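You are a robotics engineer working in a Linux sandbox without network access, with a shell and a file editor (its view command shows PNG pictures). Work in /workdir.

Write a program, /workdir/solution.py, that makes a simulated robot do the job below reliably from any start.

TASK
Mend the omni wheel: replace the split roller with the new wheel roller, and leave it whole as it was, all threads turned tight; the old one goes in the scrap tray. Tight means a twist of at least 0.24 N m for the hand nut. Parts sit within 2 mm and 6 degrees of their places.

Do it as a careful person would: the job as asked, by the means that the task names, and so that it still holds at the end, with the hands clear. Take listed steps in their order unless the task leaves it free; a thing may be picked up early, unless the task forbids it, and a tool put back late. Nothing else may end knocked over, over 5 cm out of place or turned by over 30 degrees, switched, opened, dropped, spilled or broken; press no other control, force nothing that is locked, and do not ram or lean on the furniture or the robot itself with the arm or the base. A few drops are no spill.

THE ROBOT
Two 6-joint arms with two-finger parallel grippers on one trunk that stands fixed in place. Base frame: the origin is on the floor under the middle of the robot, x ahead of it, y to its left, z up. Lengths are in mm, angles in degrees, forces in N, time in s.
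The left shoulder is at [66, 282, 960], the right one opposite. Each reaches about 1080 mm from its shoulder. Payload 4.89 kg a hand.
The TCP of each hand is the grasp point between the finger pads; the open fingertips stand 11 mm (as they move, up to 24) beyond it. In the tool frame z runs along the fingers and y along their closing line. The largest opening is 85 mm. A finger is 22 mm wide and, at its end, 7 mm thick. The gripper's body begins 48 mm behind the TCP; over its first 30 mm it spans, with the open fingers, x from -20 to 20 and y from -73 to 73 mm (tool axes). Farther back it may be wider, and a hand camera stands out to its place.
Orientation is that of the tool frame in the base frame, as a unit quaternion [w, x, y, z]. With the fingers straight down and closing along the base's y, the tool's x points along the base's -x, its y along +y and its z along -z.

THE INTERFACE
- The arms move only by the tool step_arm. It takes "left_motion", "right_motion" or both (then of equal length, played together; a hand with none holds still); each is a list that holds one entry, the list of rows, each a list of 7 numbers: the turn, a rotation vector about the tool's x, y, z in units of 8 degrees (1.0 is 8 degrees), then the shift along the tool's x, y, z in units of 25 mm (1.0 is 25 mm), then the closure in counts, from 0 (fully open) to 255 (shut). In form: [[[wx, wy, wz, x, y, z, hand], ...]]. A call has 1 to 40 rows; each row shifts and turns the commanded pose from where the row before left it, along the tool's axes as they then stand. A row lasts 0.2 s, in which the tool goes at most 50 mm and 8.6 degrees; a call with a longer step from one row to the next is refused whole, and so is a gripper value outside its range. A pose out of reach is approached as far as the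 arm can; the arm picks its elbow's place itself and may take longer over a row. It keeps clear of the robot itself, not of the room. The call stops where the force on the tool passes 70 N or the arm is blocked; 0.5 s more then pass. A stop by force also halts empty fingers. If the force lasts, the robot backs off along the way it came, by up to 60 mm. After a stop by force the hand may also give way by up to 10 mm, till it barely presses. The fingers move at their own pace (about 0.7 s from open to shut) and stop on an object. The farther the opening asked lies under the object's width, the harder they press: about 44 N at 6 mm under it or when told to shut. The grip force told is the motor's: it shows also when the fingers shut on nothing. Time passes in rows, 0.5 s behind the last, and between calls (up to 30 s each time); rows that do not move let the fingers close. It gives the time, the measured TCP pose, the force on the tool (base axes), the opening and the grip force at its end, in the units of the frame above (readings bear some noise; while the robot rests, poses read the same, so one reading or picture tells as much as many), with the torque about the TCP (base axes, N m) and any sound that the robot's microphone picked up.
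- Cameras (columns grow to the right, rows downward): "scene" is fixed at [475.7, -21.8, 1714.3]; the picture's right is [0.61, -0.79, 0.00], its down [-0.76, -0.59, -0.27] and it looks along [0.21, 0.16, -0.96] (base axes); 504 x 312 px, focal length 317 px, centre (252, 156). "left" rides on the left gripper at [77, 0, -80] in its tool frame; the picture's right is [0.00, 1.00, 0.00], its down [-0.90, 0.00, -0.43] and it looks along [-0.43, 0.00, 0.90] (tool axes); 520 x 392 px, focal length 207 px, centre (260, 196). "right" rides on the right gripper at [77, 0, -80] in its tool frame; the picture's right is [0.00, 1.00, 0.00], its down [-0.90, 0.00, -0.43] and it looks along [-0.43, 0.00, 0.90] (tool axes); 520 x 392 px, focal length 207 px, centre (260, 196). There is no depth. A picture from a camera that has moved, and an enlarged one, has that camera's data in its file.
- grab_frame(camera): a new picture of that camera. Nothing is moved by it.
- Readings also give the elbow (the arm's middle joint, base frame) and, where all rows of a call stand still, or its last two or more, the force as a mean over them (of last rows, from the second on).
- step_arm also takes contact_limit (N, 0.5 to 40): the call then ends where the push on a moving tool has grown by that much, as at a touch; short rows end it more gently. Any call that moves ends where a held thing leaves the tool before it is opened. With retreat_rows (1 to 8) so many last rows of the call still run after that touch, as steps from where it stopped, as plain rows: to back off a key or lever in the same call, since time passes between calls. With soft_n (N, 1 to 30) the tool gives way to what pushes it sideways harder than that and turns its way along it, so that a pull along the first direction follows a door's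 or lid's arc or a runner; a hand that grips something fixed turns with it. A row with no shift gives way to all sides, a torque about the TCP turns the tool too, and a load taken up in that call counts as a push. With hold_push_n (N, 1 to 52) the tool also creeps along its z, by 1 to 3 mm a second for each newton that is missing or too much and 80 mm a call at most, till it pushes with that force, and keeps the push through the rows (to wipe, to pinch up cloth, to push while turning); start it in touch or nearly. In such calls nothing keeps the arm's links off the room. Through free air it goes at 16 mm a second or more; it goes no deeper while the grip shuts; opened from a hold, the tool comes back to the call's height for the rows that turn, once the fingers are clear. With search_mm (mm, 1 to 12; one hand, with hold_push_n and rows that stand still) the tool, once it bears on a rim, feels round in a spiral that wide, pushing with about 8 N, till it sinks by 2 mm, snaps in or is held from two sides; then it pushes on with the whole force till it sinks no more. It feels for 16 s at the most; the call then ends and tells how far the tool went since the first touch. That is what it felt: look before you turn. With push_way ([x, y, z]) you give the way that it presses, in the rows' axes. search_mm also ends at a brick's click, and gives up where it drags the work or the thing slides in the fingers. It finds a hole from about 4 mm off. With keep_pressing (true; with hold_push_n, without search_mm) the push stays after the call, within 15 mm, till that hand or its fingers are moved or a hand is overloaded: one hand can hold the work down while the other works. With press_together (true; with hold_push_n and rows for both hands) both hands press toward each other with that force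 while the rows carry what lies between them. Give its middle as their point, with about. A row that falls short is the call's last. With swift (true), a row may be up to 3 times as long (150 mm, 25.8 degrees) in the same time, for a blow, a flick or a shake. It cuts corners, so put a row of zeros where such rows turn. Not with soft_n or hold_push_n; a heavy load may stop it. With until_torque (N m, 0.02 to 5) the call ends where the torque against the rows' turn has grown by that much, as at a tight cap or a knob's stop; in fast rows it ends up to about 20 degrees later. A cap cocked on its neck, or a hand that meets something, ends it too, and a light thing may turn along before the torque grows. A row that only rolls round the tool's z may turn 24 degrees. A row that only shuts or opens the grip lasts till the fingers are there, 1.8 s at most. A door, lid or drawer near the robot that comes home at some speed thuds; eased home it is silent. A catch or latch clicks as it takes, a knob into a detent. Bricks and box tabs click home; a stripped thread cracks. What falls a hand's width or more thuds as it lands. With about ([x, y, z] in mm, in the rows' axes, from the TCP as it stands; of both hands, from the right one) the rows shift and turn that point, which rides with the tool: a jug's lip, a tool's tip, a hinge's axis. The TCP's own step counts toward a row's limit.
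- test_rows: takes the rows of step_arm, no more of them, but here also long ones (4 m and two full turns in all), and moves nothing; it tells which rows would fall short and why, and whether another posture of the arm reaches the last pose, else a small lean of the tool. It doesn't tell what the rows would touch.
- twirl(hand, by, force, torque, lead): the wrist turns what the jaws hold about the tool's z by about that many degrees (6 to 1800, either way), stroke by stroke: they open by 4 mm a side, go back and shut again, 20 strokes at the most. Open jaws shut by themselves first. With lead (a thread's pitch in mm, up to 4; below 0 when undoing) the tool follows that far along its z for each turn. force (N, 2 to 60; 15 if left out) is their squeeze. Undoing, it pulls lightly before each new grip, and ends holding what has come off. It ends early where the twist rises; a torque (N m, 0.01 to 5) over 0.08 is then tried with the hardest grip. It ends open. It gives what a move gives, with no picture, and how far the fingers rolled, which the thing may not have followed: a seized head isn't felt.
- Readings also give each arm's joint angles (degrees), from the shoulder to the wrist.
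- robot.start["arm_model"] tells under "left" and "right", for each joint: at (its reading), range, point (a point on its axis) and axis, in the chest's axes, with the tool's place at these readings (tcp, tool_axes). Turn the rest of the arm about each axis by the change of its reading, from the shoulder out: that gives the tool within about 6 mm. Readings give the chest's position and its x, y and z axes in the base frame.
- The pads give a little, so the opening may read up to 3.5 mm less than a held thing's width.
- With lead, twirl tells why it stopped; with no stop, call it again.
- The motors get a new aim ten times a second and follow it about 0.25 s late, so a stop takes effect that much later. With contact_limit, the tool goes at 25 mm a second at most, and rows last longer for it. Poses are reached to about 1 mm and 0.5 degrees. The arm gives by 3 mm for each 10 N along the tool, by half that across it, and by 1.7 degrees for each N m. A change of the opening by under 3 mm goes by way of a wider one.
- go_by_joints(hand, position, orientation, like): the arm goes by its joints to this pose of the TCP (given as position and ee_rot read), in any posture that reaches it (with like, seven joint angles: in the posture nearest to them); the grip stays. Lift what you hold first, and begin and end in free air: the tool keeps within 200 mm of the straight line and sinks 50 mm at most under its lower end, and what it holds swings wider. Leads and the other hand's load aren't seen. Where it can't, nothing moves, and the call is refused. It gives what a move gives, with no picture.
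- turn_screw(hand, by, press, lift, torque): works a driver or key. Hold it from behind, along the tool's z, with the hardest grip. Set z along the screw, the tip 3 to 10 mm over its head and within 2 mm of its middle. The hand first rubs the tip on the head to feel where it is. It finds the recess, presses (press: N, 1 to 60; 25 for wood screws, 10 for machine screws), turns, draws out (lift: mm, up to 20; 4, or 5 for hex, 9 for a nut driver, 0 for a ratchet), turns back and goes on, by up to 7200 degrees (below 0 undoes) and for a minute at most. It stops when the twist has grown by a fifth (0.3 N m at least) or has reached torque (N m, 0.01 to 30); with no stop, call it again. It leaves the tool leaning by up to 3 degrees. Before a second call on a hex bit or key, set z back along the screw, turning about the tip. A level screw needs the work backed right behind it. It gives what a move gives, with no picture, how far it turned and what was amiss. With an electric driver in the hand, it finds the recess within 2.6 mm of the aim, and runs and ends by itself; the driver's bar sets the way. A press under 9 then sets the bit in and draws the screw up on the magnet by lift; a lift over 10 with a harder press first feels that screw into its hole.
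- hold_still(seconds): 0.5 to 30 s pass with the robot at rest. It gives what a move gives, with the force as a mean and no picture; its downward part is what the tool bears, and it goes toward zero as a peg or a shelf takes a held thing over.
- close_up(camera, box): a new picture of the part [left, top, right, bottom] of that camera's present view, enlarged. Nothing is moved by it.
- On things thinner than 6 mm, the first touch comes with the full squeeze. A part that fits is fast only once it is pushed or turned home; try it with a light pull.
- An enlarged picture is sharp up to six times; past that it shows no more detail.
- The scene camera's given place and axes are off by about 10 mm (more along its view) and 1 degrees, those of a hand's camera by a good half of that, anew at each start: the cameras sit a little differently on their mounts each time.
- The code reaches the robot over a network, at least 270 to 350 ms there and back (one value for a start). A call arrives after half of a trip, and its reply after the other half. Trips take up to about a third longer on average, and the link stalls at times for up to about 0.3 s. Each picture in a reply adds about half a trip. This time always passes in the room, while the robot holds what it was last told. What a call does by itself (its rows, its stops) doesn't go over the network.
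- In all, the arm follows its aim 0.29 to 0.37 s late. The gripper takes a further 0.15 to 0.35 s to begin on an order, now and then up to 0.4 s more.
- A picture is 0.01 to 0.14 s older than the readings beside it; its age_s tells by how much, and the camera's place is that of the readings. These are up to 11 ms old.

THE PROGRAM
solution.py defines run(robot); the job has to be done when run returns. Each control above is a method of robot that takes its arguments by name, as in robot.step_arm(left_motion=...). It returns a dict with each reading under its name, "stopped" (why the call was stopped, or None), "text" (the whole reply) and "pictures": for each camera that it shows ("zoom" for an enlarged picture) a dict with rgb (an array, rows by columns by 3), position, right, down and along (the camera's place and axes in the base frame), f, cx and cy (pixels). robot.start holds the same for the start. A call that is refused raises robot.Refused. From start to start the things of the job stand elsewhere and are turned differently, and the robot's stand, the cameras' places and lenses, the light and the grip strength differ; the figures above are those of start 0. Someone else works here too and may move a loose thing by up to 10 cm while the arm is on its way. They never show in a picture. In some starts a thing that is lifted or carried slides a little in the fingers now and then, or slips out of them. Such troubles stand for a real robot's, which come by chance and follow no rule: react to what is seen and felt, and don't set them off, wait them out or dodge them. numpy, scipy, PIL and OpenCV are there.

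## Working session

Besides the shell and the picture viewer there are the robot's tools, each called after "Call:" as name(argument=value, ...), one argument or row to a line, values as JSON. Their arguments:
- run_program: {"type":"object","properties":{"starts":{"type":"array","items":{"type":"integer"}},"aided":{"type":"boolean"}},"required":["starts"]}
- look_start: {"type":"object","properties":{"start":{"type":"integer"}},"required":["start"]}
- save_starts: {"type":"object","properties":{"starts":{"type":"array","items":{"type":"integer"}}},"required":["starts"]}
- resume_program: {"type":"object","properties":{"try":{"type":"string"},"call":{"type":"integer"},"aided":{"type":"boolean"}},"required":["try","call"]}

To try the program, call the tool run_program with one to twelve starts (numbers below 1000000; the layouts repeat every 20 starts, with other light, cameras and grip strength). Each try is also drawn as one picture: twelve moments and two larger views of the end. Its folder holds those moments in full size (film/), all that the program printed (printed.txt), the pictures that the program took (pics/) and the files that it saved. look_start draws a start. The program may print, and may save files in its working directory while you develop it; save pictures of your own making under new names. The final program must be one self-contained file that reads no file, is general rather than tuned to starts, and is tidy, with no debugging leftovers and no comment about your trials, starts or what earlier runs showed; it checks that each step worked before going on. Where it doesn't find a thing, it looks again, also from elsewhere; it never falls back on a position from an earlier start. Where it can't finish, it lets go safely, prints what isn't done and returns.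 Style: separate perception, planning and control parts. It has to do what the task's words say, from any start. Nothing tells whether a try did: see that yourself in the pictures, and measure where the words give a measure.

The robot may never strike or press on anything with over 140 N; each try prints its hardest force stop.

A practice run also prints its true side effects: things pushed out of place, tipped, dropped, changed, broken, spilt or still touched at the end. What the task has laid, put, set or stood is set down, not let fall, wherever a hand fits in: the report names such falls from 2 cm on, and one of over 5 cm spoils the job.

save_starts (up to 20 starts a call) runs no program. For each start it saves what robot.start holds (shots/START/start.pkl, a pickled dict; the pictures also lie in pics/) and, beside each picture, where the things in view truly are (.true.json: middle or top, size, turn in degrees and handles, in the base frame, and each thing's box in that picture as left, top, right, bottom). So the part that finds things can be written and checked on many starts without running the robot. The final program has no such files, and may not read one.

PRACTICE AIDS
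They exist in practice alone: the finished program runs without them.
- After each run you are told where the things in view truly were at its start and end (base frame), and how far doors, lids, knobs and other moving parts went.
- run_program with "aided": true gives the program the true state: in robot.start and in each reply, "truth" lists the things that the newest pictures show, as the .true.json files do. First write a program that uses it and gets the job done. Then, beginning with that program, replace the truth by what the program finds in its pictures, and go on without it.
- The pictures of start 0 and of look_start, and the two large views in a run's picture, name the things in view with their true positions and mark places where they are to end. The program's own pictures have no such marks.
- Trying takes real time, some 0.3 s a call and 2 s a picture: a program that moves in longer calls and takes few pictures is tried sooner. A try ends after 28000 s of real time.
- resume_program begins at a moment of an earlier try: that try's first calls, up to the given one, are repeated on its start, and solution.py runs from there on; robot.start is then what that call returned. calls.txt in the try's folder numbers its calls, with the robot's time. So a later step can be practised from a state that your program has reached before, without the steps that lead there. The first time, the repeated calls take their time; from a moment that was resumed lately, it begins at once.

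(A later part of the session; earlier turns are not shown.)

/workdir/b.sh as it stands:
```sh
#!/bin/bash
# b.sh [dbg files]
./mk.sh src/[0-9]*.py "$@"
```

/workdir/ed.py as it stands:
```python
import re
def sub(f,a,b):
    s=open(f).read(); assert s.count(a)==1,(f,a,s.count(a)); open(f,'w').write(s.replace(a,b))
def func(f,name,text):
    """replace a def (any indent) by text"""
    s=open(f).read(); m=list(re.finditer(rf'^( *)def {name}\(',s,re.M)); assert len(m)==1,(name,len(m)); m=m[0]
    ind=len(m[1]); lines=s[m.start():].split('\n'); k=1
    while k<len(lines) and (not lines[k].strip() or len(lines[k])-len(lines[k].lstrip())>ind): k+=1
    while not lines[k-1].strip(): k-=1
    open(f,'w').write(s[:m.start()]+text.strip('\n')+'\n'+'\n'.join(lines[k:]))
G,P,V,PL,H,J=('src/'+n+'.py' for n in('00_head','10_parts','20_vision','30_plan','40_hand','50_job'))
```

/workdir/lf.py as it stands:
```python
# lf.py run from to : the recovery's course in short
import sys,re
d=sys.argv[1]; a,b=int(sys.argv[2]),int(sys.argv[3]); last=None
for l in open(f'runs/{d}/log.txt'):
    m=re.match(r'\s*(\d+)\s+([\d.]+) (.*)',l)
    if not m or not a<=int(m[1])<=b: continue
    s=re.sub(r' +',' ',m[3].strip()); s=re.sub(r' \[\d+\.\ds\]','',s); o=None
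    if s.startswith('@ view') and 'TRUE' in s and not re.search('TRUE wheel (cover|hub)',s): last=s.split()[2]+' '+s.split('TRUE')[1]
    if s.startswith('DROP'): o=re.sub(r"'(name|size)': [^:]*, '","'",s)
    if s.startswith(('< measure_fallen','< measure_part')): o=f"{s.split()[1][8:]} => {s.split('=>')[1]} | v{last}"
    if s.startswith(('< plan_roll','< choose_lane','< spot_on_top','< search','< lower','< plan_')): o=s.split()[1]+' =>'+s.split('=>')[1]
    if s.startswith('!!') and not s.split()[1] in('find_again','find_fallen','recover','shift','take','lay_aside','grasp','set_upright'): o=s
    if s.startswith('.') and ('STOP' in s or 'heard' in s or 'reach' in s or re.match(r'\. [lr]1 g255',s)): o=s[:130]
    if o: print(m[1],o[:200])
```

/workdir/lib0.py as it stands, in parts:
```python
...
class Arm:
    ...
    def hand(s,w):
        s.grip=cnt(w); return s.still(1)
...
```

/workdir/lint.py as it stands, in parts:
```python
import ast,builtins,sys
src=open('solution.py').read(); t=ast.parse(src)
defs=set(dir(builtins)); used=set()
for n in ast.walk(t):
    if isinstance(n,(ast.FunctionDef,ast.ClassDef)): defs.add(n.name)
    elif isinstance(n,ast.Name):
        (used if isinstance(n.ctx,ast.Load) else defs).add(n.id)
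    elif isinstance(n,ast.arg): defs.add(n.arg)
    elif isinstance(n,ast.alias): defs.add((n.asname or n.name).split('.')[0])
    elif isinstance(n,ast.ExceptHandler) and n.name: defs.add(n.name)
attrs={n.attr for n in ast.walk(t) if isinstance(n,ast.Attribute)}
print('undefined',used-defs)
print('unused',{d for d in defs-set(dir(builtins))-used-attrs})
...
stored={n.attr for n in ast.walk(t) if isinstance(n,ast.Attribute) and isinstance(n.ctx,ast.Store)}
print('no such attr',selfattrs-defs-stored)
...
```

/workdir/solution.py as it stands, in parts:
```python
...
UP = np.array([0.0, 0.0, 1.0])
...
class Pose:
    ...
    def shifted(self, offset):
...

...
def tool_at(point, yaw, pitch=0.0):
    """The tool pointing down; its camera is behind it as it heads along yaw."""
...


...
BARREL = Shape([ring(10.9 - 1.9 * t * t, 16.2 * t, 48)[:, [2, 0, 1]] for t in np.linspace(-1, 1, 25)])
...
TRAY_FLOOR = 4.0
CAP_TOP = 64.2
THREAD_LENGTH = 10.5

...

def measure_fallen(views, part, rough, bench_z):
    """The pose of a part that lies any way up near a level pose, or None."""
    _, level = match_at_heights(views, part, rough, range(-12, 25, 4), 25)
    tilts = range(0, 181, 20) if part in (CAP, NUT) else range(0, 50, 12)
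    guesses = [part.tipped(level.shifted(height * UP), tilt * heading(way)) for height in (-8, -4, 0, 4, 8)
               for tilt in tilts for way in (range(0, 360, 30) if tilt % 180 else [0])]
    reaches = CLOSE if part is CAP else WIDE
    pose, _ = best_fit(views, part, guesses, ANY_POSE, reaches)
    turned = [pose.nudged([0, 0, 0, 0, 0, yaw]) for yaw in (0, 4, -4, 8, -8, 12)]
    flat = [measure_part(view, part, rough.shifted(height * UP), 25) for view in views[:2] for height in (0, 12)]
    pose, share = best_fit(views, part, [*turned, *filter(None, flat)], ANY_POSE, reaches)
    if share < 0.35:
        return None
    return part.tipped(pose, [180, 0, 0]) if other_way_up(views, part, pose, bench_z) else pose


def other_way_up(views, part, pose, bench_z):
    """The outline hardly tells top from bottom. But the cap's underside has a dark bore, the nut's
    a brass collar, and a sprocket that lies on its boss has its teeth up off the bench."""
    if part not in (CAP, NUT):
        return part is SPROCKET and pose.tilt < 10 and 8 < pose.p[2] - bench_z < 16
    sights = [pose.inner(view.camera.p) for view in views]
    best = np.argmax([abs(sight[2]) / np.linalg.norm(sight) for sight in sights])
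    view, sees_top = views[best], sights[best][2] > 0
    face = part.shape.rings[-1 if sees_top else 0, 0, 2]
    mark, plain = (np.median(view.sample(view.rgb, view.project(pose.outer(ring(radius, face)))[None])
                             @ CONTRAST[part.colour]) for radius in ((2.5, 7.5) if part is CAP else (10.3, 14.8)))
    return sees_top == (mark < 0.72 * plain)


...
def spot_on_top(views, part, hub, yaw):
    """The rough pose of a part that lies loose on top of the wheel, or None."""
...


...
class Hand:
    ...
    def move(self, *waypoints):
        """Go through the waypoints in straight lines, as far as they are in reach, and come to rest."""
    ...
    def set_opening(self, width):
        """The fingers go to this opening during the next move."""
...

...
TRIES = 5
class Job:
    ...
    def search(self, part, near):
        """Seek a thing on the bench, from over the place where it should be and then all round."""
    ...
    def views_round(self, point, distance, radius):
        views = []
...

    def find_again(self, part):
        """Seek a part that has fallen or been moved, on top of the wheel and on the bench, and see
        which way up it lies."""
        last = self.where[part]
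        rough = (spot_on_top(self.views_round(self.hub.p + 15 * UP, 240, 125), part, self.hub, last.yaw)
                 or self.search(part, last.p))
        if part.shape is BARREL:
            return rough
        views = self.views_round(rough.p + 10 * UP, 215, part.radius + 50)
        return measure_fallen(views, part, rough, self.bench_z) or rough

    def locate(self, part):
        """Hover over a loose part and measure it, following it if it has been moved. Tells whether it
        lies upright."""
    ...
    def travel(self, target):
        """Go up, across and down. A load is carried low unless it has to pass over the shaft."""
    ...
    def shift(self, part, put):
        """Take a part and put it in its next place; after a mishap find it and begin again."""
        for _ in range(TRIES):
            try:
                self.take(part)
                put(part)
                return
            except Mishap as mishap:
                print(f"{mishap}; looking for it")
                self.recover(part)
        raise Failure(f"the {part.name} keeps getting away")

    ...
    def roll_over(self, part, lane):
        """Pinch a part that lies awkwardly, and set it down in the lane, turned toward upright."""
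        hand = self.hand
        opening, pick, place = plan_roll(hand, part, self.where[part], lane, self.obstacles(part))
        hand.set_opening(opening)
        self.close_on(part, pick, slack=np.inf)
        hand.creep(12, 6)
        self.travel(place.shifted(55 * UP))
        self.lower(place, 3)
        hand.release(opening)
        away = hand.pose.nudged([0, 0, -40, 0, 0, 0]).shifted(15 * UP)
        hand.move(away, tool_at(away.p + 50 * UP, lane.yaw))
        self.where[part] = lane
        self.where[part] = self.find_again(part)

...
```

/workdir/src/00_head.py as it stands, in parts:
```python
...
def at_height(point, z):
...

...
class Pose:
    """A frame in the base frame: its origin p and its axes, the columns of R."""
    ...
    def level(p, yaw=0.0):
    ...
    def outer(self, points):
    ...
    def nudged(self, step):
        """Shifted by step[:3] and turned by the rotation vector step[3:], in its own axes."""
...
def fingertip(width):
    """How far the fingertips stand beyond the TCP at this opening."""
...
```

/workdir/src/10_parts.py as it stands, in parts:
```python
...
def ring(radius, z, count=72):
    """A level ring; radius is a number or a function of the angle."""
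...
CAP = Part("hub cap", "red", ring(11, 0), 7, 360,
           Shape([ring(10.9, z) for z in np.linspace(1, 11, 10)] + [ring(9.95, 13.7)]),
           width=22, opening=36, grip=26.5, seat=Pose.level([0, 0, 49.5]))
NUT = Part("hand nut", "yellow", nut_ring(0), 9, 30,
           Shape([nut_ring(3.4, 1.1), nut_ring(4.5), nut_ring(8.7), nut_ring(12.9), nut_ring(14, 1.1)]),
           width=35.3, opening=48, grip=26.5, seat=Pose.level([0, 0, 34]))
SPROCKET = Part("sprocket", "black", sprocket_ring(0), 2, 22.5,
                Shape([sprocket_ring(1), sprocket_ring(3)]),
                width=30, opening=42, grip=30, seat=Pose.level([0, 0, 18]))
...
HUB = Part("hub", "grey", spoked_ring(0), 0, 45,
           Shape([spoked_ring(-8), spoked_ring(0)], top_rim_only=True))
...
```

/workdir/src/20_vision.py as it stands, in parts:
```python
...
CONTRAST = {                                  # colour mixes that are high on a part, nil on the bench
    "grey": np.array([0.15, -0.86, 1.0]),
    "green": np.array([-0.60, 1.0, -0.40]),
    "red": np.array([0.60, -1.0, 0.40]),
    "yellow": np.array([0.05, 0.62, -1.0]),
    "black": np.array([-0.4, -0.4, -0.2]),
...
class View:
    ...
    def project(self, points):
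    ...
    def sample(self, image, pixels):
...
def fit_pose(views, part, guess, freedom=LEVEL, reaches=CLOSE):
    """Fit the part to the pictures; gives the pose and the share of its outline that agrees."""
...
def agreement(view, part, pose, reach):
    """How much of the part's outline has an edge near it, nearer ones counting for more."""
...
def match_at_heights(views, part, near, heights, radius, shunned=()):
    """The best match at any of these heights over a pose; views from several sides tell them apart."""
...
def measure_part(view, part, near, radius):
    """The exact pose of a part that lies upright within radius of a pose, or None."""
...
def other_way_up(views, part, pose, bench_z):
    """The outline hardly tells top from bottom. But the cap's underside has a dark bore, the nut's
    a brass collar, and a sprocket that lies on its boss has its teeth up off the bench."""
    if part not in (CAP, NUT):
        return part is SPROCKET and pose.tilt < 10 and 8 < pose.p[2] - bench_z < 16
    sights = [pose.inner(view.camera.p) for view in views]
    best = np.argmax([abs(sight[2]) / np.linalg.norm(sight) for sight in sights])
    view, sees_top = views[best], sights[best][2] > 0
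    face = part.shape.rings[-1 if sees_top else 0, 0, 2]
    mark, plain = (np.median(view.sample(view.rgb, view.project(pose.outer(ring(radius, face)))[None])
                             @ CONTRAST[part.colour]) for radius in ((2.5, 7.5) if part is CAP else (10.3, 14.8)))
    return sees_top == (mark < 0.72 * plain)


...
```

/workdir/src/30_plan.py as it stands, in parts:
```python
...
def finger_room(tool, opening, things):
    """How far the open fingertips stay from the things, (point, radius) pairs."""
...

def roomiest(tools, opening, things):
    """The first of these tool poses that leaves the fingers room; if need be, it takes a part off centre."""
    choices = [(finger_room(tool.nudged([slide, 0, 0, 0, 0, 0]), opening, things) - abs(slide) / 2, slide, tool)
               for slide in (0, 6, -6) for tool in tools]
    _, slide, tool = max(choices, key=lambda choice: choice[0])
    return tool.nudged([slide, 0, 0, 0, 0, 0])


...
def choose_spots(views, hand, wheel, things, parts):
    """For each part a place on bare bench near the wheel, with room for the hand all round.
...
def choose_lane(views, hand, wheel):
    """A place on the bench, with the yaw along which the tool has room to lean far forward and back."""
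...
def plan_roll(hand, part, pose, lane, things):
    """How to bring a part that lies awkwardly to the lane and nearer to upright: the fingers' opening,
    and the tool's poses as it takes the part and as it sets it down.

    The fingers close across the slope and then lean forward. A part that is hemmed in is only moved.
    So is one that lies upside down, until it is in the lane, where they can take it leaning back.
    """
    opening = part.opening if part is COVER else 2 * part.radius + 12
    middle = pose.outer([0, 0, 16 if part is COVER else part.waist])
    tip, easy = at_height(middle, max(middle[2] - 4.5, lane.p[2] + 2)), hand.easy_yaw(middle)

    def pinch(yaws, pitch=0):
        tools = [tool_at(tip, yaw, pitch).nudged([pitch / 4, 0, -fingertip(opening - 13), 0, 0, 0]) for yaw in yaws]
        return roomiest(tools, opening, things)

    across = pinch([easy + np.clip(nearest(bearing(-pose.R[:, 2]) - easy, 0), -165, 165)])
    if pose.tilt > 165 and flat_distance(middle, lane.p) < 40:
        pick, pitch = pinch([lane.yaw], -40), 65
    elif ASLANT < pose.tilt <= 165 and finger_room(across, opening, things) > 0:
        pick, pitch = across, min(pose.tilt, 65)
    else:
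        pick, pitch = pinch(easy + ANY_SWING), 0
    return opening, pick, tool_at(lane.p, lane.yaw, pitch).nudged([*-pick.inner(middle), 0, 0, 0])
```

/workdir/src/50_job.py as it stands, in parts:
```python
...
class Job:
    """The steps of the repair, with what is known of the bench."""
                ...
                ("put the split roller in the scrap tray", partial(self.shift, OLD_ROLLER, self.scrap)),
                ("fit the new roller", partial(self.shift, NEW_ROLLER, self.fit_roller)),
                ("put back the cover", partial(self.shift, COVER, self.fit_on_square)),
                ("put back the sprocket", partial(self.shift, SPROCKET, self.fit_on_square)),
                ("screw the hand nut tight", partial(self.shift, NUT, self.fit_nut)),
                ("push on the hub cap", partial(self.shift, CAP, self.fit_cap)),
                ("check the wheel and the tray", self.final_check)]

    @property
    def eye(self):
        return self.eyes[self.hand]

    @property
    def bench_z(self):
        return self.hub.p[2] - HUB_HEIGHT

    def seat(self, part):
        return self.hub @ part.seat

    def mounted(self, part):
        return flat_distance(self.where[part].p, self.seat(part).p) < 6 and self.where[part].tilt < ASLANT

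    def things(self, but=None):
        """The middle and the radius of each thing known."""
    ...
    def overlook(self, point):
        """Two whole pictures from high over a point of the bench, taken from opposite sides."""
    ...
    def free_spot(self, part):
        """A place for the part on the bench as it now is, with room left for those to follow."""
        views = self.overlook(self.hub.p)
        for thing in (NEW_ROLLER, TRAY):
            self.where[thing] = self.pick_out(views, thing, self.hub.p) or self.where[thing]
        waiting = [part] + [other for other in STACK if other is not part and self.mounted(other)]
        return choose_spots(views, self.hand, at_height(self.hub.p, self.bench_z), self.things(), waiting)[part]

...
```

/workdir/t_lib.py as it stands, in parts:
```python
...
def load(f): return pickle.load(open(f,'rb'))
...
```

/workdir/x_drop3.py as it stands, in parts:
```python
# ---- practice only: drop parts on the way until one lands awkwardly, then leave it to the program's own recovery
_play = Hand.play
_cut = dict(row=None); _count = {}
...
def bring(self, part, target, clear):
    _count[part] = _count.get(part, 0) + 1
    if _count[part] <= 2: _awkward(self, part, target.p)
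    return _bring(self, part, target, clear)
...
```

```bash
cd /workdir; g() { python lf.py $1 $2 $3 | grep -v -e "spot_on_top => None" -e "search =>" | cut -c1-175; }; g 032_start104 114 149; echo; g 032_start105 551 587; echo; g 032_start105 67 277 | grep -v "l1 g255"; echo; g 032_start107 413 667 | grep -v "lower"
```

```text
114 DROP hub cap {'centre': [738.0, -29.0, 751.0], 'yaw': -40.0, 'tilt': 90, 'foot_top_z': [738.0, 764.0]}
115 !! set_down Mishap dropped
136 part =>  None | v32  hub cap [738.0, -29.0, 751.0] y-40.0 t90
136 part =>  None | v32  hub cap [738.0, -29.0, 751.0] y-40.0 t90
136 part =>  None | v32  hub cap [738.0, -29.0, 751.0] y-40.0 t90
136 part =>  None | v32  hub cap [738.0, -29.0, 751.0] y-40.0 t90
136 fallen =>  <[733.2 -35.48 750.93] y-39.9 t89.9> | v32  hub cap [738.0, -29.0, 751.0] y-40.0 t90
140 choose_lane => <[ 655.42 -130.18 739.9 ] y53.9 t0.0>
140 plan_roll => (34.00, <[737.69 -30.11 770.41] y50.1 t0.0>, <[ 665.83 -115.9 748.14] y-126.1 t65.0>)
144 . l1 g255 p=[737.7 -30.1 770.3] y-129.8 F=[ 0.5 0.2 -0.1] Tz=0.0 w=21.8
146 . l31 g255 p=[658. -49.5 826.2] y-27.6 F=[-0.4 0.2 -0.7] Tz=0.0 w=21.8 left hand out of reach, approached as far as the arm can: r
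146 !! roll_over Failure the left arm can't reach [ 666. -116. 803.]
146 !! pick_up Failure the left arm can't reach [ 666. -116. 803.]
148 . l5 g148 p=[652.7 -46. 869.9] y-27.7 F=[ 0.1 -0.9 -0.1] Tz=0.01 w=35.5 left hand out of reach, approached as far as the arm can: 
149 . l20 g148 p=[631.3 -30.2 973.3] y-27.7 F=[-0.4 0.3 0.7] Tz=-0.05 w=35.5 left hand out of reach, approached as far as the arm can:

551 DROP hand nut {'centre': [650.0, 89.0, 757.0], 'yaw': -61.0, 'tilt': 90, 'foot_top_z': [735.0, 779.0]}
552 !! set_down Mishap dropped
573 part =>  None | v166  hand nut [650.0, 89.0, 757.0] y-61.0 t90
573 part =>  None | v166  hand nut [650.0, 89.0, 757.0] y-61.0 t90
573 part =>  None | v166  hand nut [650.0, 89.0, 757.0] y-61.0 t90
573 part =>  None | v166  hand nut [650.0, 89.0, 757.0] y-61.0 t90
573 fallen =>  <[643.25 84.66 757.3 ] y-60.8 t89.7> | v166  hand nut [650.0, 89.0, 757.0] y-61.0 t90
577 choose_lane => <[ 624.84 -160.78 740.1 ] y51.5 t0.0>
577 plan_roll => (47.70, <[656.36 91.95 776.09] y29.1 t0.0>, <[ 633.88 -149.4 753.5 ] y-128.5 t65.0>)
582 . l1 g255 p=[656.4 92.2 775.9] y-150.7 F=[ 0.1 -0.3 1. ] Tz=0.0 w=34.9
584 . l33 g255 p=[641.2 -49.9 826.6] y-31.1 F=[ 1.1 -1. 0.2] Tz=0.01 w=34.9 left hand out of reach, approached as far as the arm can: 
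584 !! roll_over Failure the left arm can't reach [ 634. -149. 808.]
584 !! pick_up Failure the left arm can't reach [ 634. -149. 808.]
586 . l5 g112 p=[638.6 -46.6 860. ] y-30.7 F=[-0.1 -0.2 -0.2] Tz=-0.03 w=47.6 left hand out of reach, approached as far as the arm can
587 . l20 g112 p=[612.2 -27.6 985.9] y-30.8 F=[-0.4 0. 0.1] Tz=-0.02 w=47.6 left hand out of reach, approached as far as the arm can: 

67 DROP hub cap {'centre': [597.0, 194.0, 751.0], 'yaw': -105.0, 'tilt': 90, 'foot_top_z': [736.0, 766.0]}
68 !! set_down Mishap dropped
89 part =>  None | v28  hub cap [597.0, 194.0, 751.0] y-105.0 t90
89 part =>  None | v28  hub cap [597.0, 194.0, 751.0] y-105.0 t90
89 part =>  None | v28  hub cap [597.0, 194.0, 751.0] y-105.0 t90
89 part =>  None | v28  hub cap [597.0, 194.0, 751.0] y-105.0 t90
89 fallen =>  <[602.28 191.98 751.38] y-103.7 t89.1> | v28  hub cap [597.0, 194.0, 751.0] y-105.0 t90
93 choose_lane => <[ 624.91 -160.62 740.1 ] y51.6 t0.0>
93 plan_roll => (34.00, <[594.5 187.85 770.78] y-99.7 t0.0>, <[ 621.18 -165.32 759.6 ] y-128.4 t0.0>)
100 lower => 13.80
119 part =>  None | v38  hub cap [624.0, -163.0, 751.0] y-127.0 t90
119 part =>  None | v38  hub cap [624.0, -163.0, 751.0] y-127.0 t90
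119 part =>  None | v38  hub cap [624.0, -163.0, 751.0] y-127.0 t90
119 part =>  None | v38  hub cap [624.0, -163.0, 751.0] y-127.0 t90
119 fallen =>  <[ 628.57 -166.97 751.25] y52.6 t89.3> | v38  hub cap [624.0, -163.0, 751.0] y-127.0 t90
119 plan_roll => (34.00, <[ 623. -162.72 770.67] y142.7 t0.0>, <[ 635.9 -146.78 748.34] y-128.4 t65.0>)
127 lower => 11.66
146 part =>  <[ 629.72 -153.14 740.1 ] y51.6 t0.0> | v46  hub cap [630.0, -154.0, 747.0] y-95.0 t180
146 part =>  None | v46  hub cap [630.0, -154.0, 747.0] y-95.0 t180
146 part =>  <[ 630.78 -155.04 740.1 ] y51.6 t0.0> | v46  hub cap [630.0, -154.0, 747.0] y-95.0 t180
146 part =>  <[ 626.09 -151.63 752.1 ] y51.6 t0.0> | v46  hub cap [630.0, -154.0, 747.0] y-95.0 t180
146 fallen =>  <[ 630.06 -154.14 756.63] y46.9 t6.2> | v46  hub cap [630.0, -154.0, 747.0] y-95.0 t180
146 plan_roll => (34.00, <[ 624.63 -160.7 769.99] y-128.4 t40.0>, <[ 638.36 -143.68 742.34] y-128.4 t65.0>)
155 lower => 17.76
174 part =>  <[ 604.86 -184.69 740.1 ] y51.6 t0.0> | v54  hub cap [605.0, -186.0, 747.0] y-95.0 t180
174 part =>  None | v54  hub cap [605.0, -186.0, 747.0] y-95.0 t180
174 part =>  <[ 605.58 -186.8 740.1 ] y51.6 t0.0> | v54  hub cap [605.0, -186.0, 747.0] y-95.0 t180
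174 part =>  <[ 601.16 -183.09 752.1 ] y51.6 t0.0> | v54  hub cap [605.0, -186.0, 747.0] y-95.0 t180
174 fallen =>  <[ 604.74 -186.11 755.47] y164.7 t2.0> | v54  hub cap [605.0, -186.0, 747.0] y-95.0 t180
174 plan_roll => (34.00, <[ 599.68 -192.1 768.79] y-128.4 t40.0>, <[ 638.36 -143.68 742.34] y-128.4 t65.0>)
183 lower => 17.76
202 part =>  None | v62  hub cap [623.0, -163.0, 751.0] y-36.0 t90
202 part =>  None | v62  hub cap [623.0, -163.0, 751.0] y-36.0 t90
202 part =>  None | v62  hub cap [623.0, -163.0, 751.0] y-36.0 t90
202 part =>  None | v62  hub cap [623.0, -163.0, 751.0] y-36.0 t90
202 fallen =>  <[ 627.65 -156.19 751.42] y160.0 t88.8> | v62  hub cap [623.0, -163.0, 751.0] y-36.0 t90
202 plan_roll => (34.00, <[ 623.64 -161.93 770.78] y-125.0 t0.0>, <[ 635.9 -146.78 748.34] y-128.4 t65.0>)
211 lower => 11.86
230 part =>  <[ 627.98 -156.94 740.1 ] y51.6 t0.0> | v70  hub cap [628.0, -157.0, 747.0] y28.0 t0
230 part =>  <[ 627.18 -162.72 752.1 ] y51.6 t0.0> | v70  hub cap [628.0, -157.0, 747.0] y28.0 t0
230 part =>  <[ 628.18 -156.72 740.1 ] y51.6 t0.0> | v70  hub cap [628.0, -157.0, 747.0] y28.0 t0
230 part =>  None | v70  hub cap [628.0, -157.0, 747.0] y28.0 t0
230 fallen =>  <[ 628.44 -156.94 738.21] y43.4 t2.3> | v70  hub cap [628.0, -157.0, 747.0] y28.0 t0
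230 !! pick_up Mishap the hub cap doesn't lie so that it can be taken
251 part =>  <[ 628.05 -157.33 740.1 ] y43.4 t0.0> | v80  hub cap [628.0, -157.0, 747.0] y28.0 t0
251 part =>  <[ 627.36 -163.34 752.1 ] y43.4 t0.0> | v80  hub cap [628.0, -157.0, 747.0] y28.0 t0
251 part =>  <[ 627.95 -156.64 740.1 ] y43.4 t0.0> | v80  hub cap [628.0, -157.0, 747.0] y28.0 t0
251 part =>  None | v80  hub cap [628.0, -157.0, 747.0] y28.0 t0
251 fallen =>  <[ 628.28 -156.95 739.26] y50.2 t0.7> | v80  hub cap [628.0, -157.0, 747.0] y28.0 t0
253 part =>  <[ 628.34 -156.59 739.25] y50.2 t0.7> | v81  hub cap [628.0, -157.0, 747.0] y28.0 t0
262 . l14 g160 p=[671.1 173.6 786.1] y-10.2 F=[0.4 0.4 0.8] Tz=0.03 w=31.6 heard: thud
277 DROP hub cap {'centre': [672.0, 152.0, 747.0], 'yaw': -53.0, 'tilt': 180, 'foot_top_z': [740.0, 755.0]}

413 DROP hand nut {'centre': [602.0, 171.0, 747.0], 'yaw': -43.0, 'tilt': 180, 'foot_top_z': [740.0, 754.0]}
414 !! set_down Mishap dropped
435 part =>  <[602.63 169.99 740.1 ] y-41.9 t0.0> | v119  hand nut [602.0, 171.0, 747.0] y-43.0 t180
435 part =>  None | v119  hand nut [602.0, 171.0, 747.0] y-43.0 t180
435 part =>  None | v119  hand nut [602.0, 171.0, 747.0] y-43.0 t180
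435 part =>  None | v119  hand nut [602.0, 171.0, 747.0] y-43.0 t180
435 fallen =>  <[601.87 171.32 753.95] y77.0 t1.1> | v119  hand nut [602.0, 171.0, 747.0] y-43.0 t180
439 choose_lane => <[450.21 -0.65 740.1 ] y50.0 t0.0>
439 plan_roll => (47.70, <[601.8 171.47 765.43] y168.2 t0.0>, <[450.21 -0.65 760.58] y-130.0 t0.0>)
445 . l1 g255 p=[602.1 171.5 765.5] y-11.7 F=[-0.4 0.7 0.4] Tz=-0.01 w=36.0
447 . l15 g255 p=[482.9 38.7 828.9] y35.9 F=[-0.4 0.2 0.1] Tz=-0.02 w=0.0 STOP stopped in row 11 (left hand): the held thing left the 
447 !! roll_over Mishap the hand nut is not in the fingers
447 !! pick_up Mishap the hand nut is not in the fingers
468 part =>  <[560.96 127.02 740.1 ] y73.8 t0.0> | v131  hand nut [560.0, 128.0, 747.0] y-46.0 t180
468 part =>  None | v131  hand nut [560.0, 128.0, 747.0] y-46.0 t180
468 part =>  None | v131  hand nut [560.0, 128.0, 747.0] y-46.0 t180
468 part =>  None | v131  hand nut [560.0, 128.0, 747.0] y-46.0 t180
468 fallen =>  <[560.21 128.54 753.89] y73.5 t1.1> | v131  hand nut [560.0, 128.0, 747.0] y-46.0 t180
472 choose_lane => <[450.13 -0.47 740.1 ] y50.0 t0.0>
472 plan_roll => (47.70, <[560.14 128.7 765.43] y163.1 t0.0>, <[450.13 -0.47 760.64] y-130.0 t0.0>)
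478 . l1 g255 p=[560.4 129.3 765.6] y-16.8 F=[-0.5 -0.2 0.2] Tz=0.03 w=36.0
501 part =>  None | v141  hand nut [450.0, 0.0, 747.0] y20.0 t180
501 part =>  None | v141  hand nut [450.0, 0.0, 747.0] y20.0 t180
501 part =>  None | v141  hand nut [450.0, 0.0, 747.0] y20.0 t180
501 part =>  None | v141  hand nut [450.0, 0.0, 747.0] y20.0 t180
501 fallen =>  <[450.51 0.02 753.96] y-69.6 t0.6> | v141  hand nut [450.0, 0.0, 747.0] y20.0 t180
501 plan_roll => (47.70, <[445.72 -5.53 766.4 ] y-130.0 t40.0>, <[464.66 16.84 741.64] y-130.0 t65.0>)
507 . l1 g255 p=[446.1 -4.7 766.8] y50.0 F=[-0.9 0. -1.1] Tz=0.0 w=36.1
530 part =>  <[463.02 16.29 740.1 ] y51.7 t0.0> | v149  hand nut [463.0, 15.0, 747.0] y-98.0 t0
530 part =>  None | v149  hand nut [463.0, 15.0, 747.0] y-98.0 t0
530 part =>  <[463.11 15.52 740.1 ] y51.7 t0.0> | v149  hand nut [463.0, 15.0, 747.0] y-98.0 t0
530 part =>  None | v149  hand nut [463.0, 15.0, 747.0] y-98.0 t0
530 fallen =>  <[463.04 16.03 740.7 ] y51.7 t1.0> | v149  hand nut [463.0, 15.0, 747.0] y-98.0 t0
532 part =>  <[462.94 15.63 740.68] y51.9 t1.0> | v150  hand nut [463.0, 15.0, 747.0] y-98.0 t0
537 . l1 g255 p=[462.5 15.6 767.6] y-22.8 F=[-0.7 0.3 -0.5] Tz=-0.01 w=34.9
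540 . l13 g120 p=[585.9 142.8 788.4] y-15.1 F=[ 0.3 -0.2 -0.1] Tz=0.01 w=44.9 heard: thud
547 . l1 g255 p=[595.1 114.1 766.6] y-74.0 F=[-0.5 -0.3 -1.3] Tz=0.02 w=34.7
553 DROP hand nut {'centre': [560.0, 176.0, 747.0], 'yaw': 85.0, 'tilt': 180, 'foot_top_z': [740.0, 754.0]}
554 !! set_down Mishap dropped
575 part =>  <[560.85 175.44 740.1 ] y-33.3 t0.0> | v162  hand nut [560.0, 176.0, 747.0] y85.0 t180
575 part =>  None | v162  hand nut [560.0, 176.0, 747.0] y85.0 t180
575 part =>  None | v162  hand nut [560.0, 176.0, 747.0] y85.0 t180
575 part =>  None | v162  hand nut [560.0, 176.0, 747.0] y85.0 t180
575 fallen =>  <[560.17 176.51 754.41] y-35.2 t1.0> | v162  hand nut [560.0, 176.0, 747.0] y85.0 t180
579 choose_lane => <[450.04 -0.48 740.1 ] y50.0 t0.0>
579 plan_roll => (47.70, <[560.13 176.66 765.43] y167.9 t0.0>, <[450.04 -0.48 760.12] y-130.0 t0.0>)
585 . l1 g255 p=[560.5 177.2 765.2] y-12.1 F=[-0.4 0.5 1.1] Tz=0.02 w=35.8
587 !! roll_over Mishap the hand nut is not in the fingers
587 !! pick_up Mishap the hand nut is not in the fingers
608 part =>  None | v174  hand nut [450.0, -1.0, 747.0] y160.0 t180
608 part =>  None | v174  hand nut [450.0, -1.0, 747.0] y160.0 t180
608 part =>  None | v174  hand nut [450.0, -1.0, 747.0] y160.0 t180
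608 part =>  None | v174  hand nut [450.0, -1.0, 747.0] y160.0 t180
608 fallen =>  <[449.61 -0.69 754.01] y39.6 t1.0> | v174  hand nut [450.0, -1.0, 747.0] y160.0 t180
612 choose_lane => <[ 490.14 -100.44 740.1 ] y25.0 t0.0>
612 plan_roll => (47.70, <[449.66 -0.53 765.43] y146.2 t0.0>, <[ 490.14 -100.44 760.52] y-155.0 t0.0>)
616 . l1 g255 p=[449.8 -0.4 765.2] y-33.9 F=[1. 0.3 0. ] Tz=-0.03 w=34.9
639 part =>  None | v184  hand nut [490.0, -100.0, 747.0] y-141.0 t180
639 part =>  None | v184  hand nut [490.0, -100.0, 747.0] y-141.0 t180
639 part =>  None | v184  hand nut [490.0, -100.0, 747.0] y-141.0 t180
639 part =>  None | v184  hand nut [490.0, -100.0, 747.0] y-141.0 t180
639 fallen =>  <[490.08 -99.65 754.25] y99.1 t0.6> | v184  hand nut [490.0, -100.0, 747.0] y-141.0 t180
639 plan_roll => (47.70, <[ 483.36 -102.7 766.4 ] y-155.0 t40.0>, <[510.38 -91. 741.71] y-155.0 t65.0>)
644 . l1 g255 p=[ 483.8 -102.8 766.8] y25.4 F=[ 0.7 0.6 -0.8] Tz=0.01 w=34.8
646 . l21 g255 p=[492. -99.3 827.2] y25.0 F=[ 0.6 0.2 -1.6] Tz=0.04 w=0.1 STOP stopped in row 9 (left hand): the held thing left the t
646 !! roll_over Mishap the hand nut is not in the fingers
646 !! pick_up Mishap the hand nut is not in the fingers
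667 part =>  None | v194  hand nut [491.0, -100.0, 747.0] y-140.0 t180
667 part =>  None | v194  hand nut [491.0, -100.0, 747.0] y-140.0 t180
667 part =>  None | v194  hand nut [491.0, -100.0, 747.0] y-140.0 t180
667 part =>  None | v194  hand nut [491.0, -100.0, 747.0] y-140.0 t180
667 fallen =>  <[ 491.22 -100.14 754.09] y-140.0 t0.7> | v194  hand nut [491.0, -100.0, 747.0] y-140.0 t180
```

```bash
cd /workdir && python - <<'EOF'
import pickle,numpy as np
np.set_printoptions(suppress=True,precision=2,linewidth=200)
import glob
f=sorted(glob.glob('shots/*/start.pkl'))[0]
s=pickle.load(open(f,'rb')); print(f)
m=s['arm_model']['left']
for k,v in m.items(): print(k,np.array(v))
print(s['chest position'])
EOF
grep -h "out of reach" runs/032_start104/log.txt | cut -c1-330 | head -3
```

```text
shots/0/start.pkl
at [-2.7   0.93  0.   95.38 96.31 90.   -2.72]
range [[-170.  170.]
 [ -95.  112.]
 [   0.    0.]
 [   2.  164.]
 [ -66.  273.]
 [-170.  170.]
 [-175.  175.]]
point [[ 60.  420.    0. ]
 [ 66.5 282.2   0. ]
 [ 66.5 282.2   0. ]
 [ 67.2 413.3 424.9]
 [456.4 431.7 381.9]
 [462.4 304.8 381.9]
 [562.3 309.5 281.9]]
axis [[ 0.    0.   -1.  ]
 [-0.05  1.    0.  ]
 [ 0.    0.    0.  ]
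 [-0.05  1.    0.  ]
 [ 0.05 -1.    0.  ]
 [ 1.    0.05  0.  ]
 [-0.    0.    1.  ]]
slides [False False False False False False False]
tcp [562.3 309.5 139.8]
tool_axes [[-1.  0. -0.]
 [ 0.  1.  0.]
 [ 0.  0. -1.]]
[-0.0, 0.1, 960.2]
 146  381.3           . l31 g255  p=[658.  -49.5 826.2] y-27.6 F=[-0.4  0.2 -0.7] Tz=0.0 w=21.8 left hand out of reach, approached as far as the arm can: row 17 (row 17: joint 3 at its end (1 is at the shoulder); short by 4.0 mm and 6.0 degrees)
 148  384.5 . l5 g148  p=[652.7 -46.  869.9] y-27.7 F=[ 0.1 -0.9 -0.1] Tz=0.01 w=35.5 left hand out of reach, approached as far as the arm can: row 2 (row 2: joint 3 at its end (1 is at the shoulder); short by 23.0 mm and 0.0 degrees)
 149  386.0   . l20 g148  p=[631.3 -30.2 973.3] y-27.7 F=[-0.4  0.3  0.7] Tz=-0.05 w=35.5 left hand out of reach, approached as far as the arm can: row 3 (row 3: joint 3 at its end (1 is at the shoulder); short by 10.0 mm and 0.0 degrees)
```

```bash
cd /workdir && cat > e9.py <<'EOF'
from ed import *
sub(J,'''        self.travel(place.shifted(55 * UP))
''','''        self.travel(tool_at(place.p + 55 * UP, lane.yaw))
        hand.move(place.shifted(55 * UP))
''')
func(J,'find_again','''
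    def find_again(self, part):
        """Seek a part that has fallen or been moved, on top of the wheel and on the bench, and see
        which way up it lies."""
        last = self.where[part]
        on_top = spot_on_top(self.views_round(self.hub.p + 15 * UP, 240, 125), part, self.hub, last.yaw)
        rough = on_top or self.search(part, last.p)
        if part.shape is BARREL:
            return rough
        views = self.views_round(rough.p + 10 * UP, 215, part.radius + 50)
        floor_z = self.hub.p[2] + COVER_THICKNESS if on_top else self.bench_z
        return measure_fallen(views, part, rough, floor_z) or rough
''')
s=open(V).read()
s=s.replace('def measure_fallen(views, part, rough, bench_z):','def measure_fallen(views, part, rough, floor_z):').replace('other_way_up(views, part, pose, bench_z)','other_way_up(views, part, pose, floor_z)').replace('8 < pose.p[2] - bench_z < 16','8 < pose.p[2] - floor_z < 16').replace('has its teeth up off the bench.','has its teeth up off what it lies on.')
open(V,'w').write(s)
sub(P,'''CAP_TOP = 64.2
''','''COVER_THICKNESS = 7.0
CAP_TOP = 64.2
''')
sub(J,'''        for _ in range(TRIES):
            self.hand.set_opening(part.opening)
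            if self.locate(part):''','''        for _ in range(2 * TRIES):
            self.hand.set_opening(part.opening)
            if self.locate(part):''')
EOF
python e9.py && ./b.sh && python lint.py; python lf.py 032_start109 67 347 | grep -e fallen -e plan_roll | cut -c1-150; awk 'length>112' solution.py
```

```text
1553 solution.py
undefined set()
unused {'__init__', '__matmul__', '_'}
no such attr set()
longest line 119
89 fallen =>  <[780.32 104.1 755.18] y-30.5 t2.1> | v28  hub cap [780.0, 104.0, 747.0] y111.0 t180
93 plan_roll => (34.00, <[780.16 103.91 767.69] y-164.0 t0.0>, <[ 665.74 -144.74 759.6 ] y-122.3 t0.0>)
121 fallen =>  <[ 670.25 -147.4 755.21] y169.2 t2.1> | v38  hub cap [670.0, -148.0, 747.0] y154.0 t180
121 plan_roll => (34.00, <[ 665.87 -153.84 768.53] y-122.3 t40.0>, <[ 677.31 -126.47 742.34] y-122.3 t65.0>)
147 fallen =>  <[ 650.13 -158.57 756.84] y50.5 t4.0> | v46  hub cap [650.0, -158.0, 747.0] y153.0 t180
147 plan_roll => (34.00, <[ 646.23 -164.71 770.17] y-122.3 t40.0>, <[ 677.31 -126.47 742.34] y-122.3 t65.0>)
174 fallen =>  <[ 650.36 -159.09 755.21] y57.8 t0.9> | v54  hub cap [650.0, -159.0, 747.0] y164.0 t180
174 plan_roll => (34.00, <[ 646.1 -165.64 768.53] y-122.3 t40.0>, <[ 677.31 -126.47 742.34] y-122.3 t65.0>)
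202 fallen =>  <[ 651.49 -159.78 755.15] y64.9 t3.0> | v62  hub cap [651.0, -160.0, 747.0] y84.0 t180
202 plan_roll => (34.00, <[ 647.11 -166.05 768.47] y-122.3 t40.0>, <[ 677.31 -126.47 742.34] y-122.3 t65.0>)
229 fallen =>  <[ 666.27 -138.12 751.37] y154.9 t89.2> | v70  hub cap [662.0, -145.0, 751.0] y150.0 t90
250 fallen =>  <[ 666.07 -138.1 751.14] y150.8 t89.2> | v80  hub cap [662.0, -145.0, 751.0] y150.0 t90
254 plan_roll => (34.00, <[ 662.67 -144.22 770.54] y-119.1 t0.0>, <[545.44 104.49 748.34] y-147.4 t65.0>)
283 fallen =>  <[534. 95.94 739.37] y32.9 t0.6> | v90  hub cap [534.0, 96.0, 747.0] y-170.0 t0
    ranked = sorted(guesses, key=lambda guess: -sum(agreement(view, part, guess, 0.7 * reaches[0]) for view in views))
    flat = [measure_part(view, part, rough.shifted(height * UP), 25) for view in views[:2] for height in (0, 12)]
                             @ CONTRAST[part.colour]) for radius in ((2.5, 7.5) if part is CAP else (10.3, 14.8)))
    score, pose = match_at_heights(views, part, Pose.level(hub.p, yaw), heights, HUB.radius, shunned.get(part, ()))
    corners = tool.outer([[x, side * (opening / 2 + y), 24] for x in (-11, 0, 11) for y in (0, 7) for side in (1, -1)])
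        tools = [tool_at(tip, yaw, pitch).nudged([pitch / 4, 0, -fingertip(opening - 13), 0, 0, 0]) for yaw in yaws]
            lane = lane or choose_lane(self.overlook(self.hub.p), self.hand, at_height(self.hub.p, self.bench_z))
```

```bash
cd /workdir && cat > e10.py <<'EOF'
from ed import *
sub(PL,'pick, pitch = pinch([lane.yaw], -40), 65','pick, pitch = pinch([lane.yaw], -40), 50 if part is CAP else 65     # the top-heavy cap topples back')
sub(PL,'''    corners = tool.outer([[x, side * (opening / 2 + y), 24] for x in (-11, 0, 11) for y in (0, 7) for side in (1, -1)])
''','''    corners = tool.outer([[x, side * (opening / 2 + y), 24]
                          for x in (-11, 0, 11) for y in (0, 7) for side in (1, -1)])
''')
sub(PL,'''        tools = [tool_at(tip, yaw, pitch).nudged([pitch / 4, 0, -fingertip(opening - 13), 0, 0, 0]) for yaw in yaws]
        return roomiest(tools, opening, things)
''','''        from_tip = [pitch / 4, 0, -fingertip(opening - 13), 0, 0, 0]
        return roomiest([tool_at(tip, yaw, pitch).nudged(from_tip) for yaw in yaws], opening, things)
''')
func(PL,'roomiest','''
def roomiest(tools, opening, things):
    """The first of these tool poses that leaves the fingers room; if need be, slid a little off centre."""
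    choices = [(tool.nudged([slide, 0, 0, 0, 0, 0]), abs(slide) / 2) for slide in (0, 6, -6) for tool in tools]
    return max(choices, key=lambda choice: finger_room(choice[0], opening, things) - choice[1])[0]
''')
sub(V,'''    ranked = sorted(guesses, key=lambda guess: -sum(agreement(view, part, guess, 0.7 * reaches[0]) for view in views))
    return max((fit_pose(views, part, guess, freedom, reaches) for guess in ranked[:6]), key=lambda fit: fit[1])
''','''    def promise(guess):
        return sum(agreement(view, part, guess, 0.7 * reaches[0]) for view in views)

    likeliest = sorted(guesses, key=promise, reverse=True)[:6]
    return max((fit_pose(views, part, guess, freedom, reaches) for guess in likeliest), key=lambda fit: fit[1])
''')
sub(V,'''    flat = [measure_part(view, part, rough.shifted(height * UP), 25) for view in views[:2] for height in (0, 12)]
''','''    flat = [measure_part(view, part, rough.shifted(height * UP), 25)
            for view in views[:2] for height in (0, 12)]
''')
sub(V,'''    mark, plain = (np.median(view.sample(view.rgb, view.project(pose.outer(ring(radius, face)))[None])
                             @ CONTRAST[part.colour]) for radius in ((2.5, 7.5) if part is CAP else (10.3, 14.8)))
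''','''    rings = [pose.outer(ring(radius, face)) for radius in ((2.5, 7.5) if part is CAP else (10.3, 14.8))]
    mark, plain = np.median(view.sample(view.rgb, view.project(rings)) @ CONTRAST[part.colour], axis=1)
''')
sub(V,'''    score, pose = match_at_heights(views, part, Pose.level(hub.p, yaw), heights, HUB.radius, shunned.get(part, ()))
''','''    score, pose = match_at_heights(views, part, Pose.level(hub.p, yaw), heights, HUB.radius,
                                   shunned.get(part, ()))
''')
sub(J,'''            lane = lane or choose_lane(self.overlook(self.hub.p), self.hand, at_height(self.hub.p, self.bench_z))
''','''            lane = lane or choose_lane(self.overlook(self.hub.p), self.hand, self.wheel_foot)
''')
sub(J,'''choose_spots(views, self.hand, at_height(self.hub.p, self.bench_z), self.things(), waiting)''','''choose_spots(views, self.hand, self.wheel_foot, self.things(), waiting)''')
sub(J,'''    def seat(self, part):
''','''    @property
    def wheel_foot(self):
        return at_height(self.hub.p, self.bench_z)

    def seat(self, part):
''')
EOF
python e10.py && ./b.sh && python lint.py; python t27.py nut 032 & wait; python t27.py cap 032; sed -i 's/if _count\[part\] <= 2: _awkward/if _count[part] <= 1: _awkward/' x_drop3.py; cat >> x_drop3.py <<'EOF'
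del Job.steps
Job.steps = _steps0
EOF
sed -i 's/^_play = Hand.play$/_play = Hand.play; _steps0 = Job.steps/' x_drop3.py; python - <<'EOF'
s=open('/workdir/x_drop3.py').read()
s=s.replace("if _count[part] <= 1: _awkward","if _count[part] <= 1 and part in (CAP, NUT, SPROCKET): _awkward")
open('/workdir/x_drop3.py','w').write(s)
EOF
./b.sh x_dbg.py x_drop3.py
```

```text
1561 solution.py
undefined set()
unused {'__matmul__', '_', '__init__'}
no such attr set()
longest line 112
43 cases; slowest 6.8
032_start100 107 hand nut tilt 0 fit 17 [-0.5 -0.6  2.1] 5.7s BAD
42 cases; slowest 4.3
032_start105 44 hub cap tilt 180 fit 172 [-0.6 -0.6  2.3] 3.7s BAD
032_start105 113 hub cap tilt 180 fit 168 [0.2 0.6 2.6] 3.6s BAD
032_start107 73 hub cap tilt 84 fit 38 [-1.6  0.2 -0.3] 4.2s BAD
032_start109 44 hub cap tilt 180 fit 166 [0.5 0.2 2.7] 3.8s BAD
1703 solution.py
```

```bash
cd /workdir && ls runs | tail -3 && tail -22 x_drop3.py && grep -n "_steps0\|wheel_foot" solution.py | head; python -c "import ast;ast.parse(open('solution.py').read());print('parses')"
```

```text
032_start107
032_start108
032_start109
        job.where[part] = Pose.level(at_height(c, t['foot_top_z'][0]), t['yaw'])
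        job.grasp(part, job.loose_grasp(part)); hand.creep(12, 6)
    job.travel(target.shifted(10 * UP))
    raise Mishap('dropped')
_bring = Job.bring
def bring(self, part, target, clear):
    _count[part] = _count.get(part, 0) + 1
    if _count[part] <= 1 and part in (CAP, NUT, SPROCKET): _awkward(self, part, target.p)
    return _bring(self, part, target, clear)
Job.bring = bring
def _safe(job, part):
    try:
        job.lay_aside(part)
        t = _peek(job, part)
        print('OK' if t and t['tilt'] < 3 else 'WRONG', part.name, t and t['tilt'])
    except (Failure, Mishap) as m:
        print('FAILED', part.name, m, 'call', DBG['n']); job.hand.set_opening(part.opening); job.hand.rest(2); job.held = None
        job.hand.move(job.hand.pose.shifted(100 * UP))
        if job.mounted(part): raise
Job.steps = lambda self: [('survey', self.survey)] + [(p.name, partial(_safe, self, p)) for p in (CAP, NUT, SPROCKET)]
del Job.steps
Job.steps = _steps0
972:    def wheel_foot(self):
1161:        return choose_spots(views, self.hand, self.wheel_foot, self.things(), waiting)[part]
1223:            lane = lane or choose_lane(self.overlook(self.hub.p), self.hand, self.wheel_foot)
1650:_play = Hand.play; _steps0 = Job.steps
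1703:Job.steps = _steps0
parses
```

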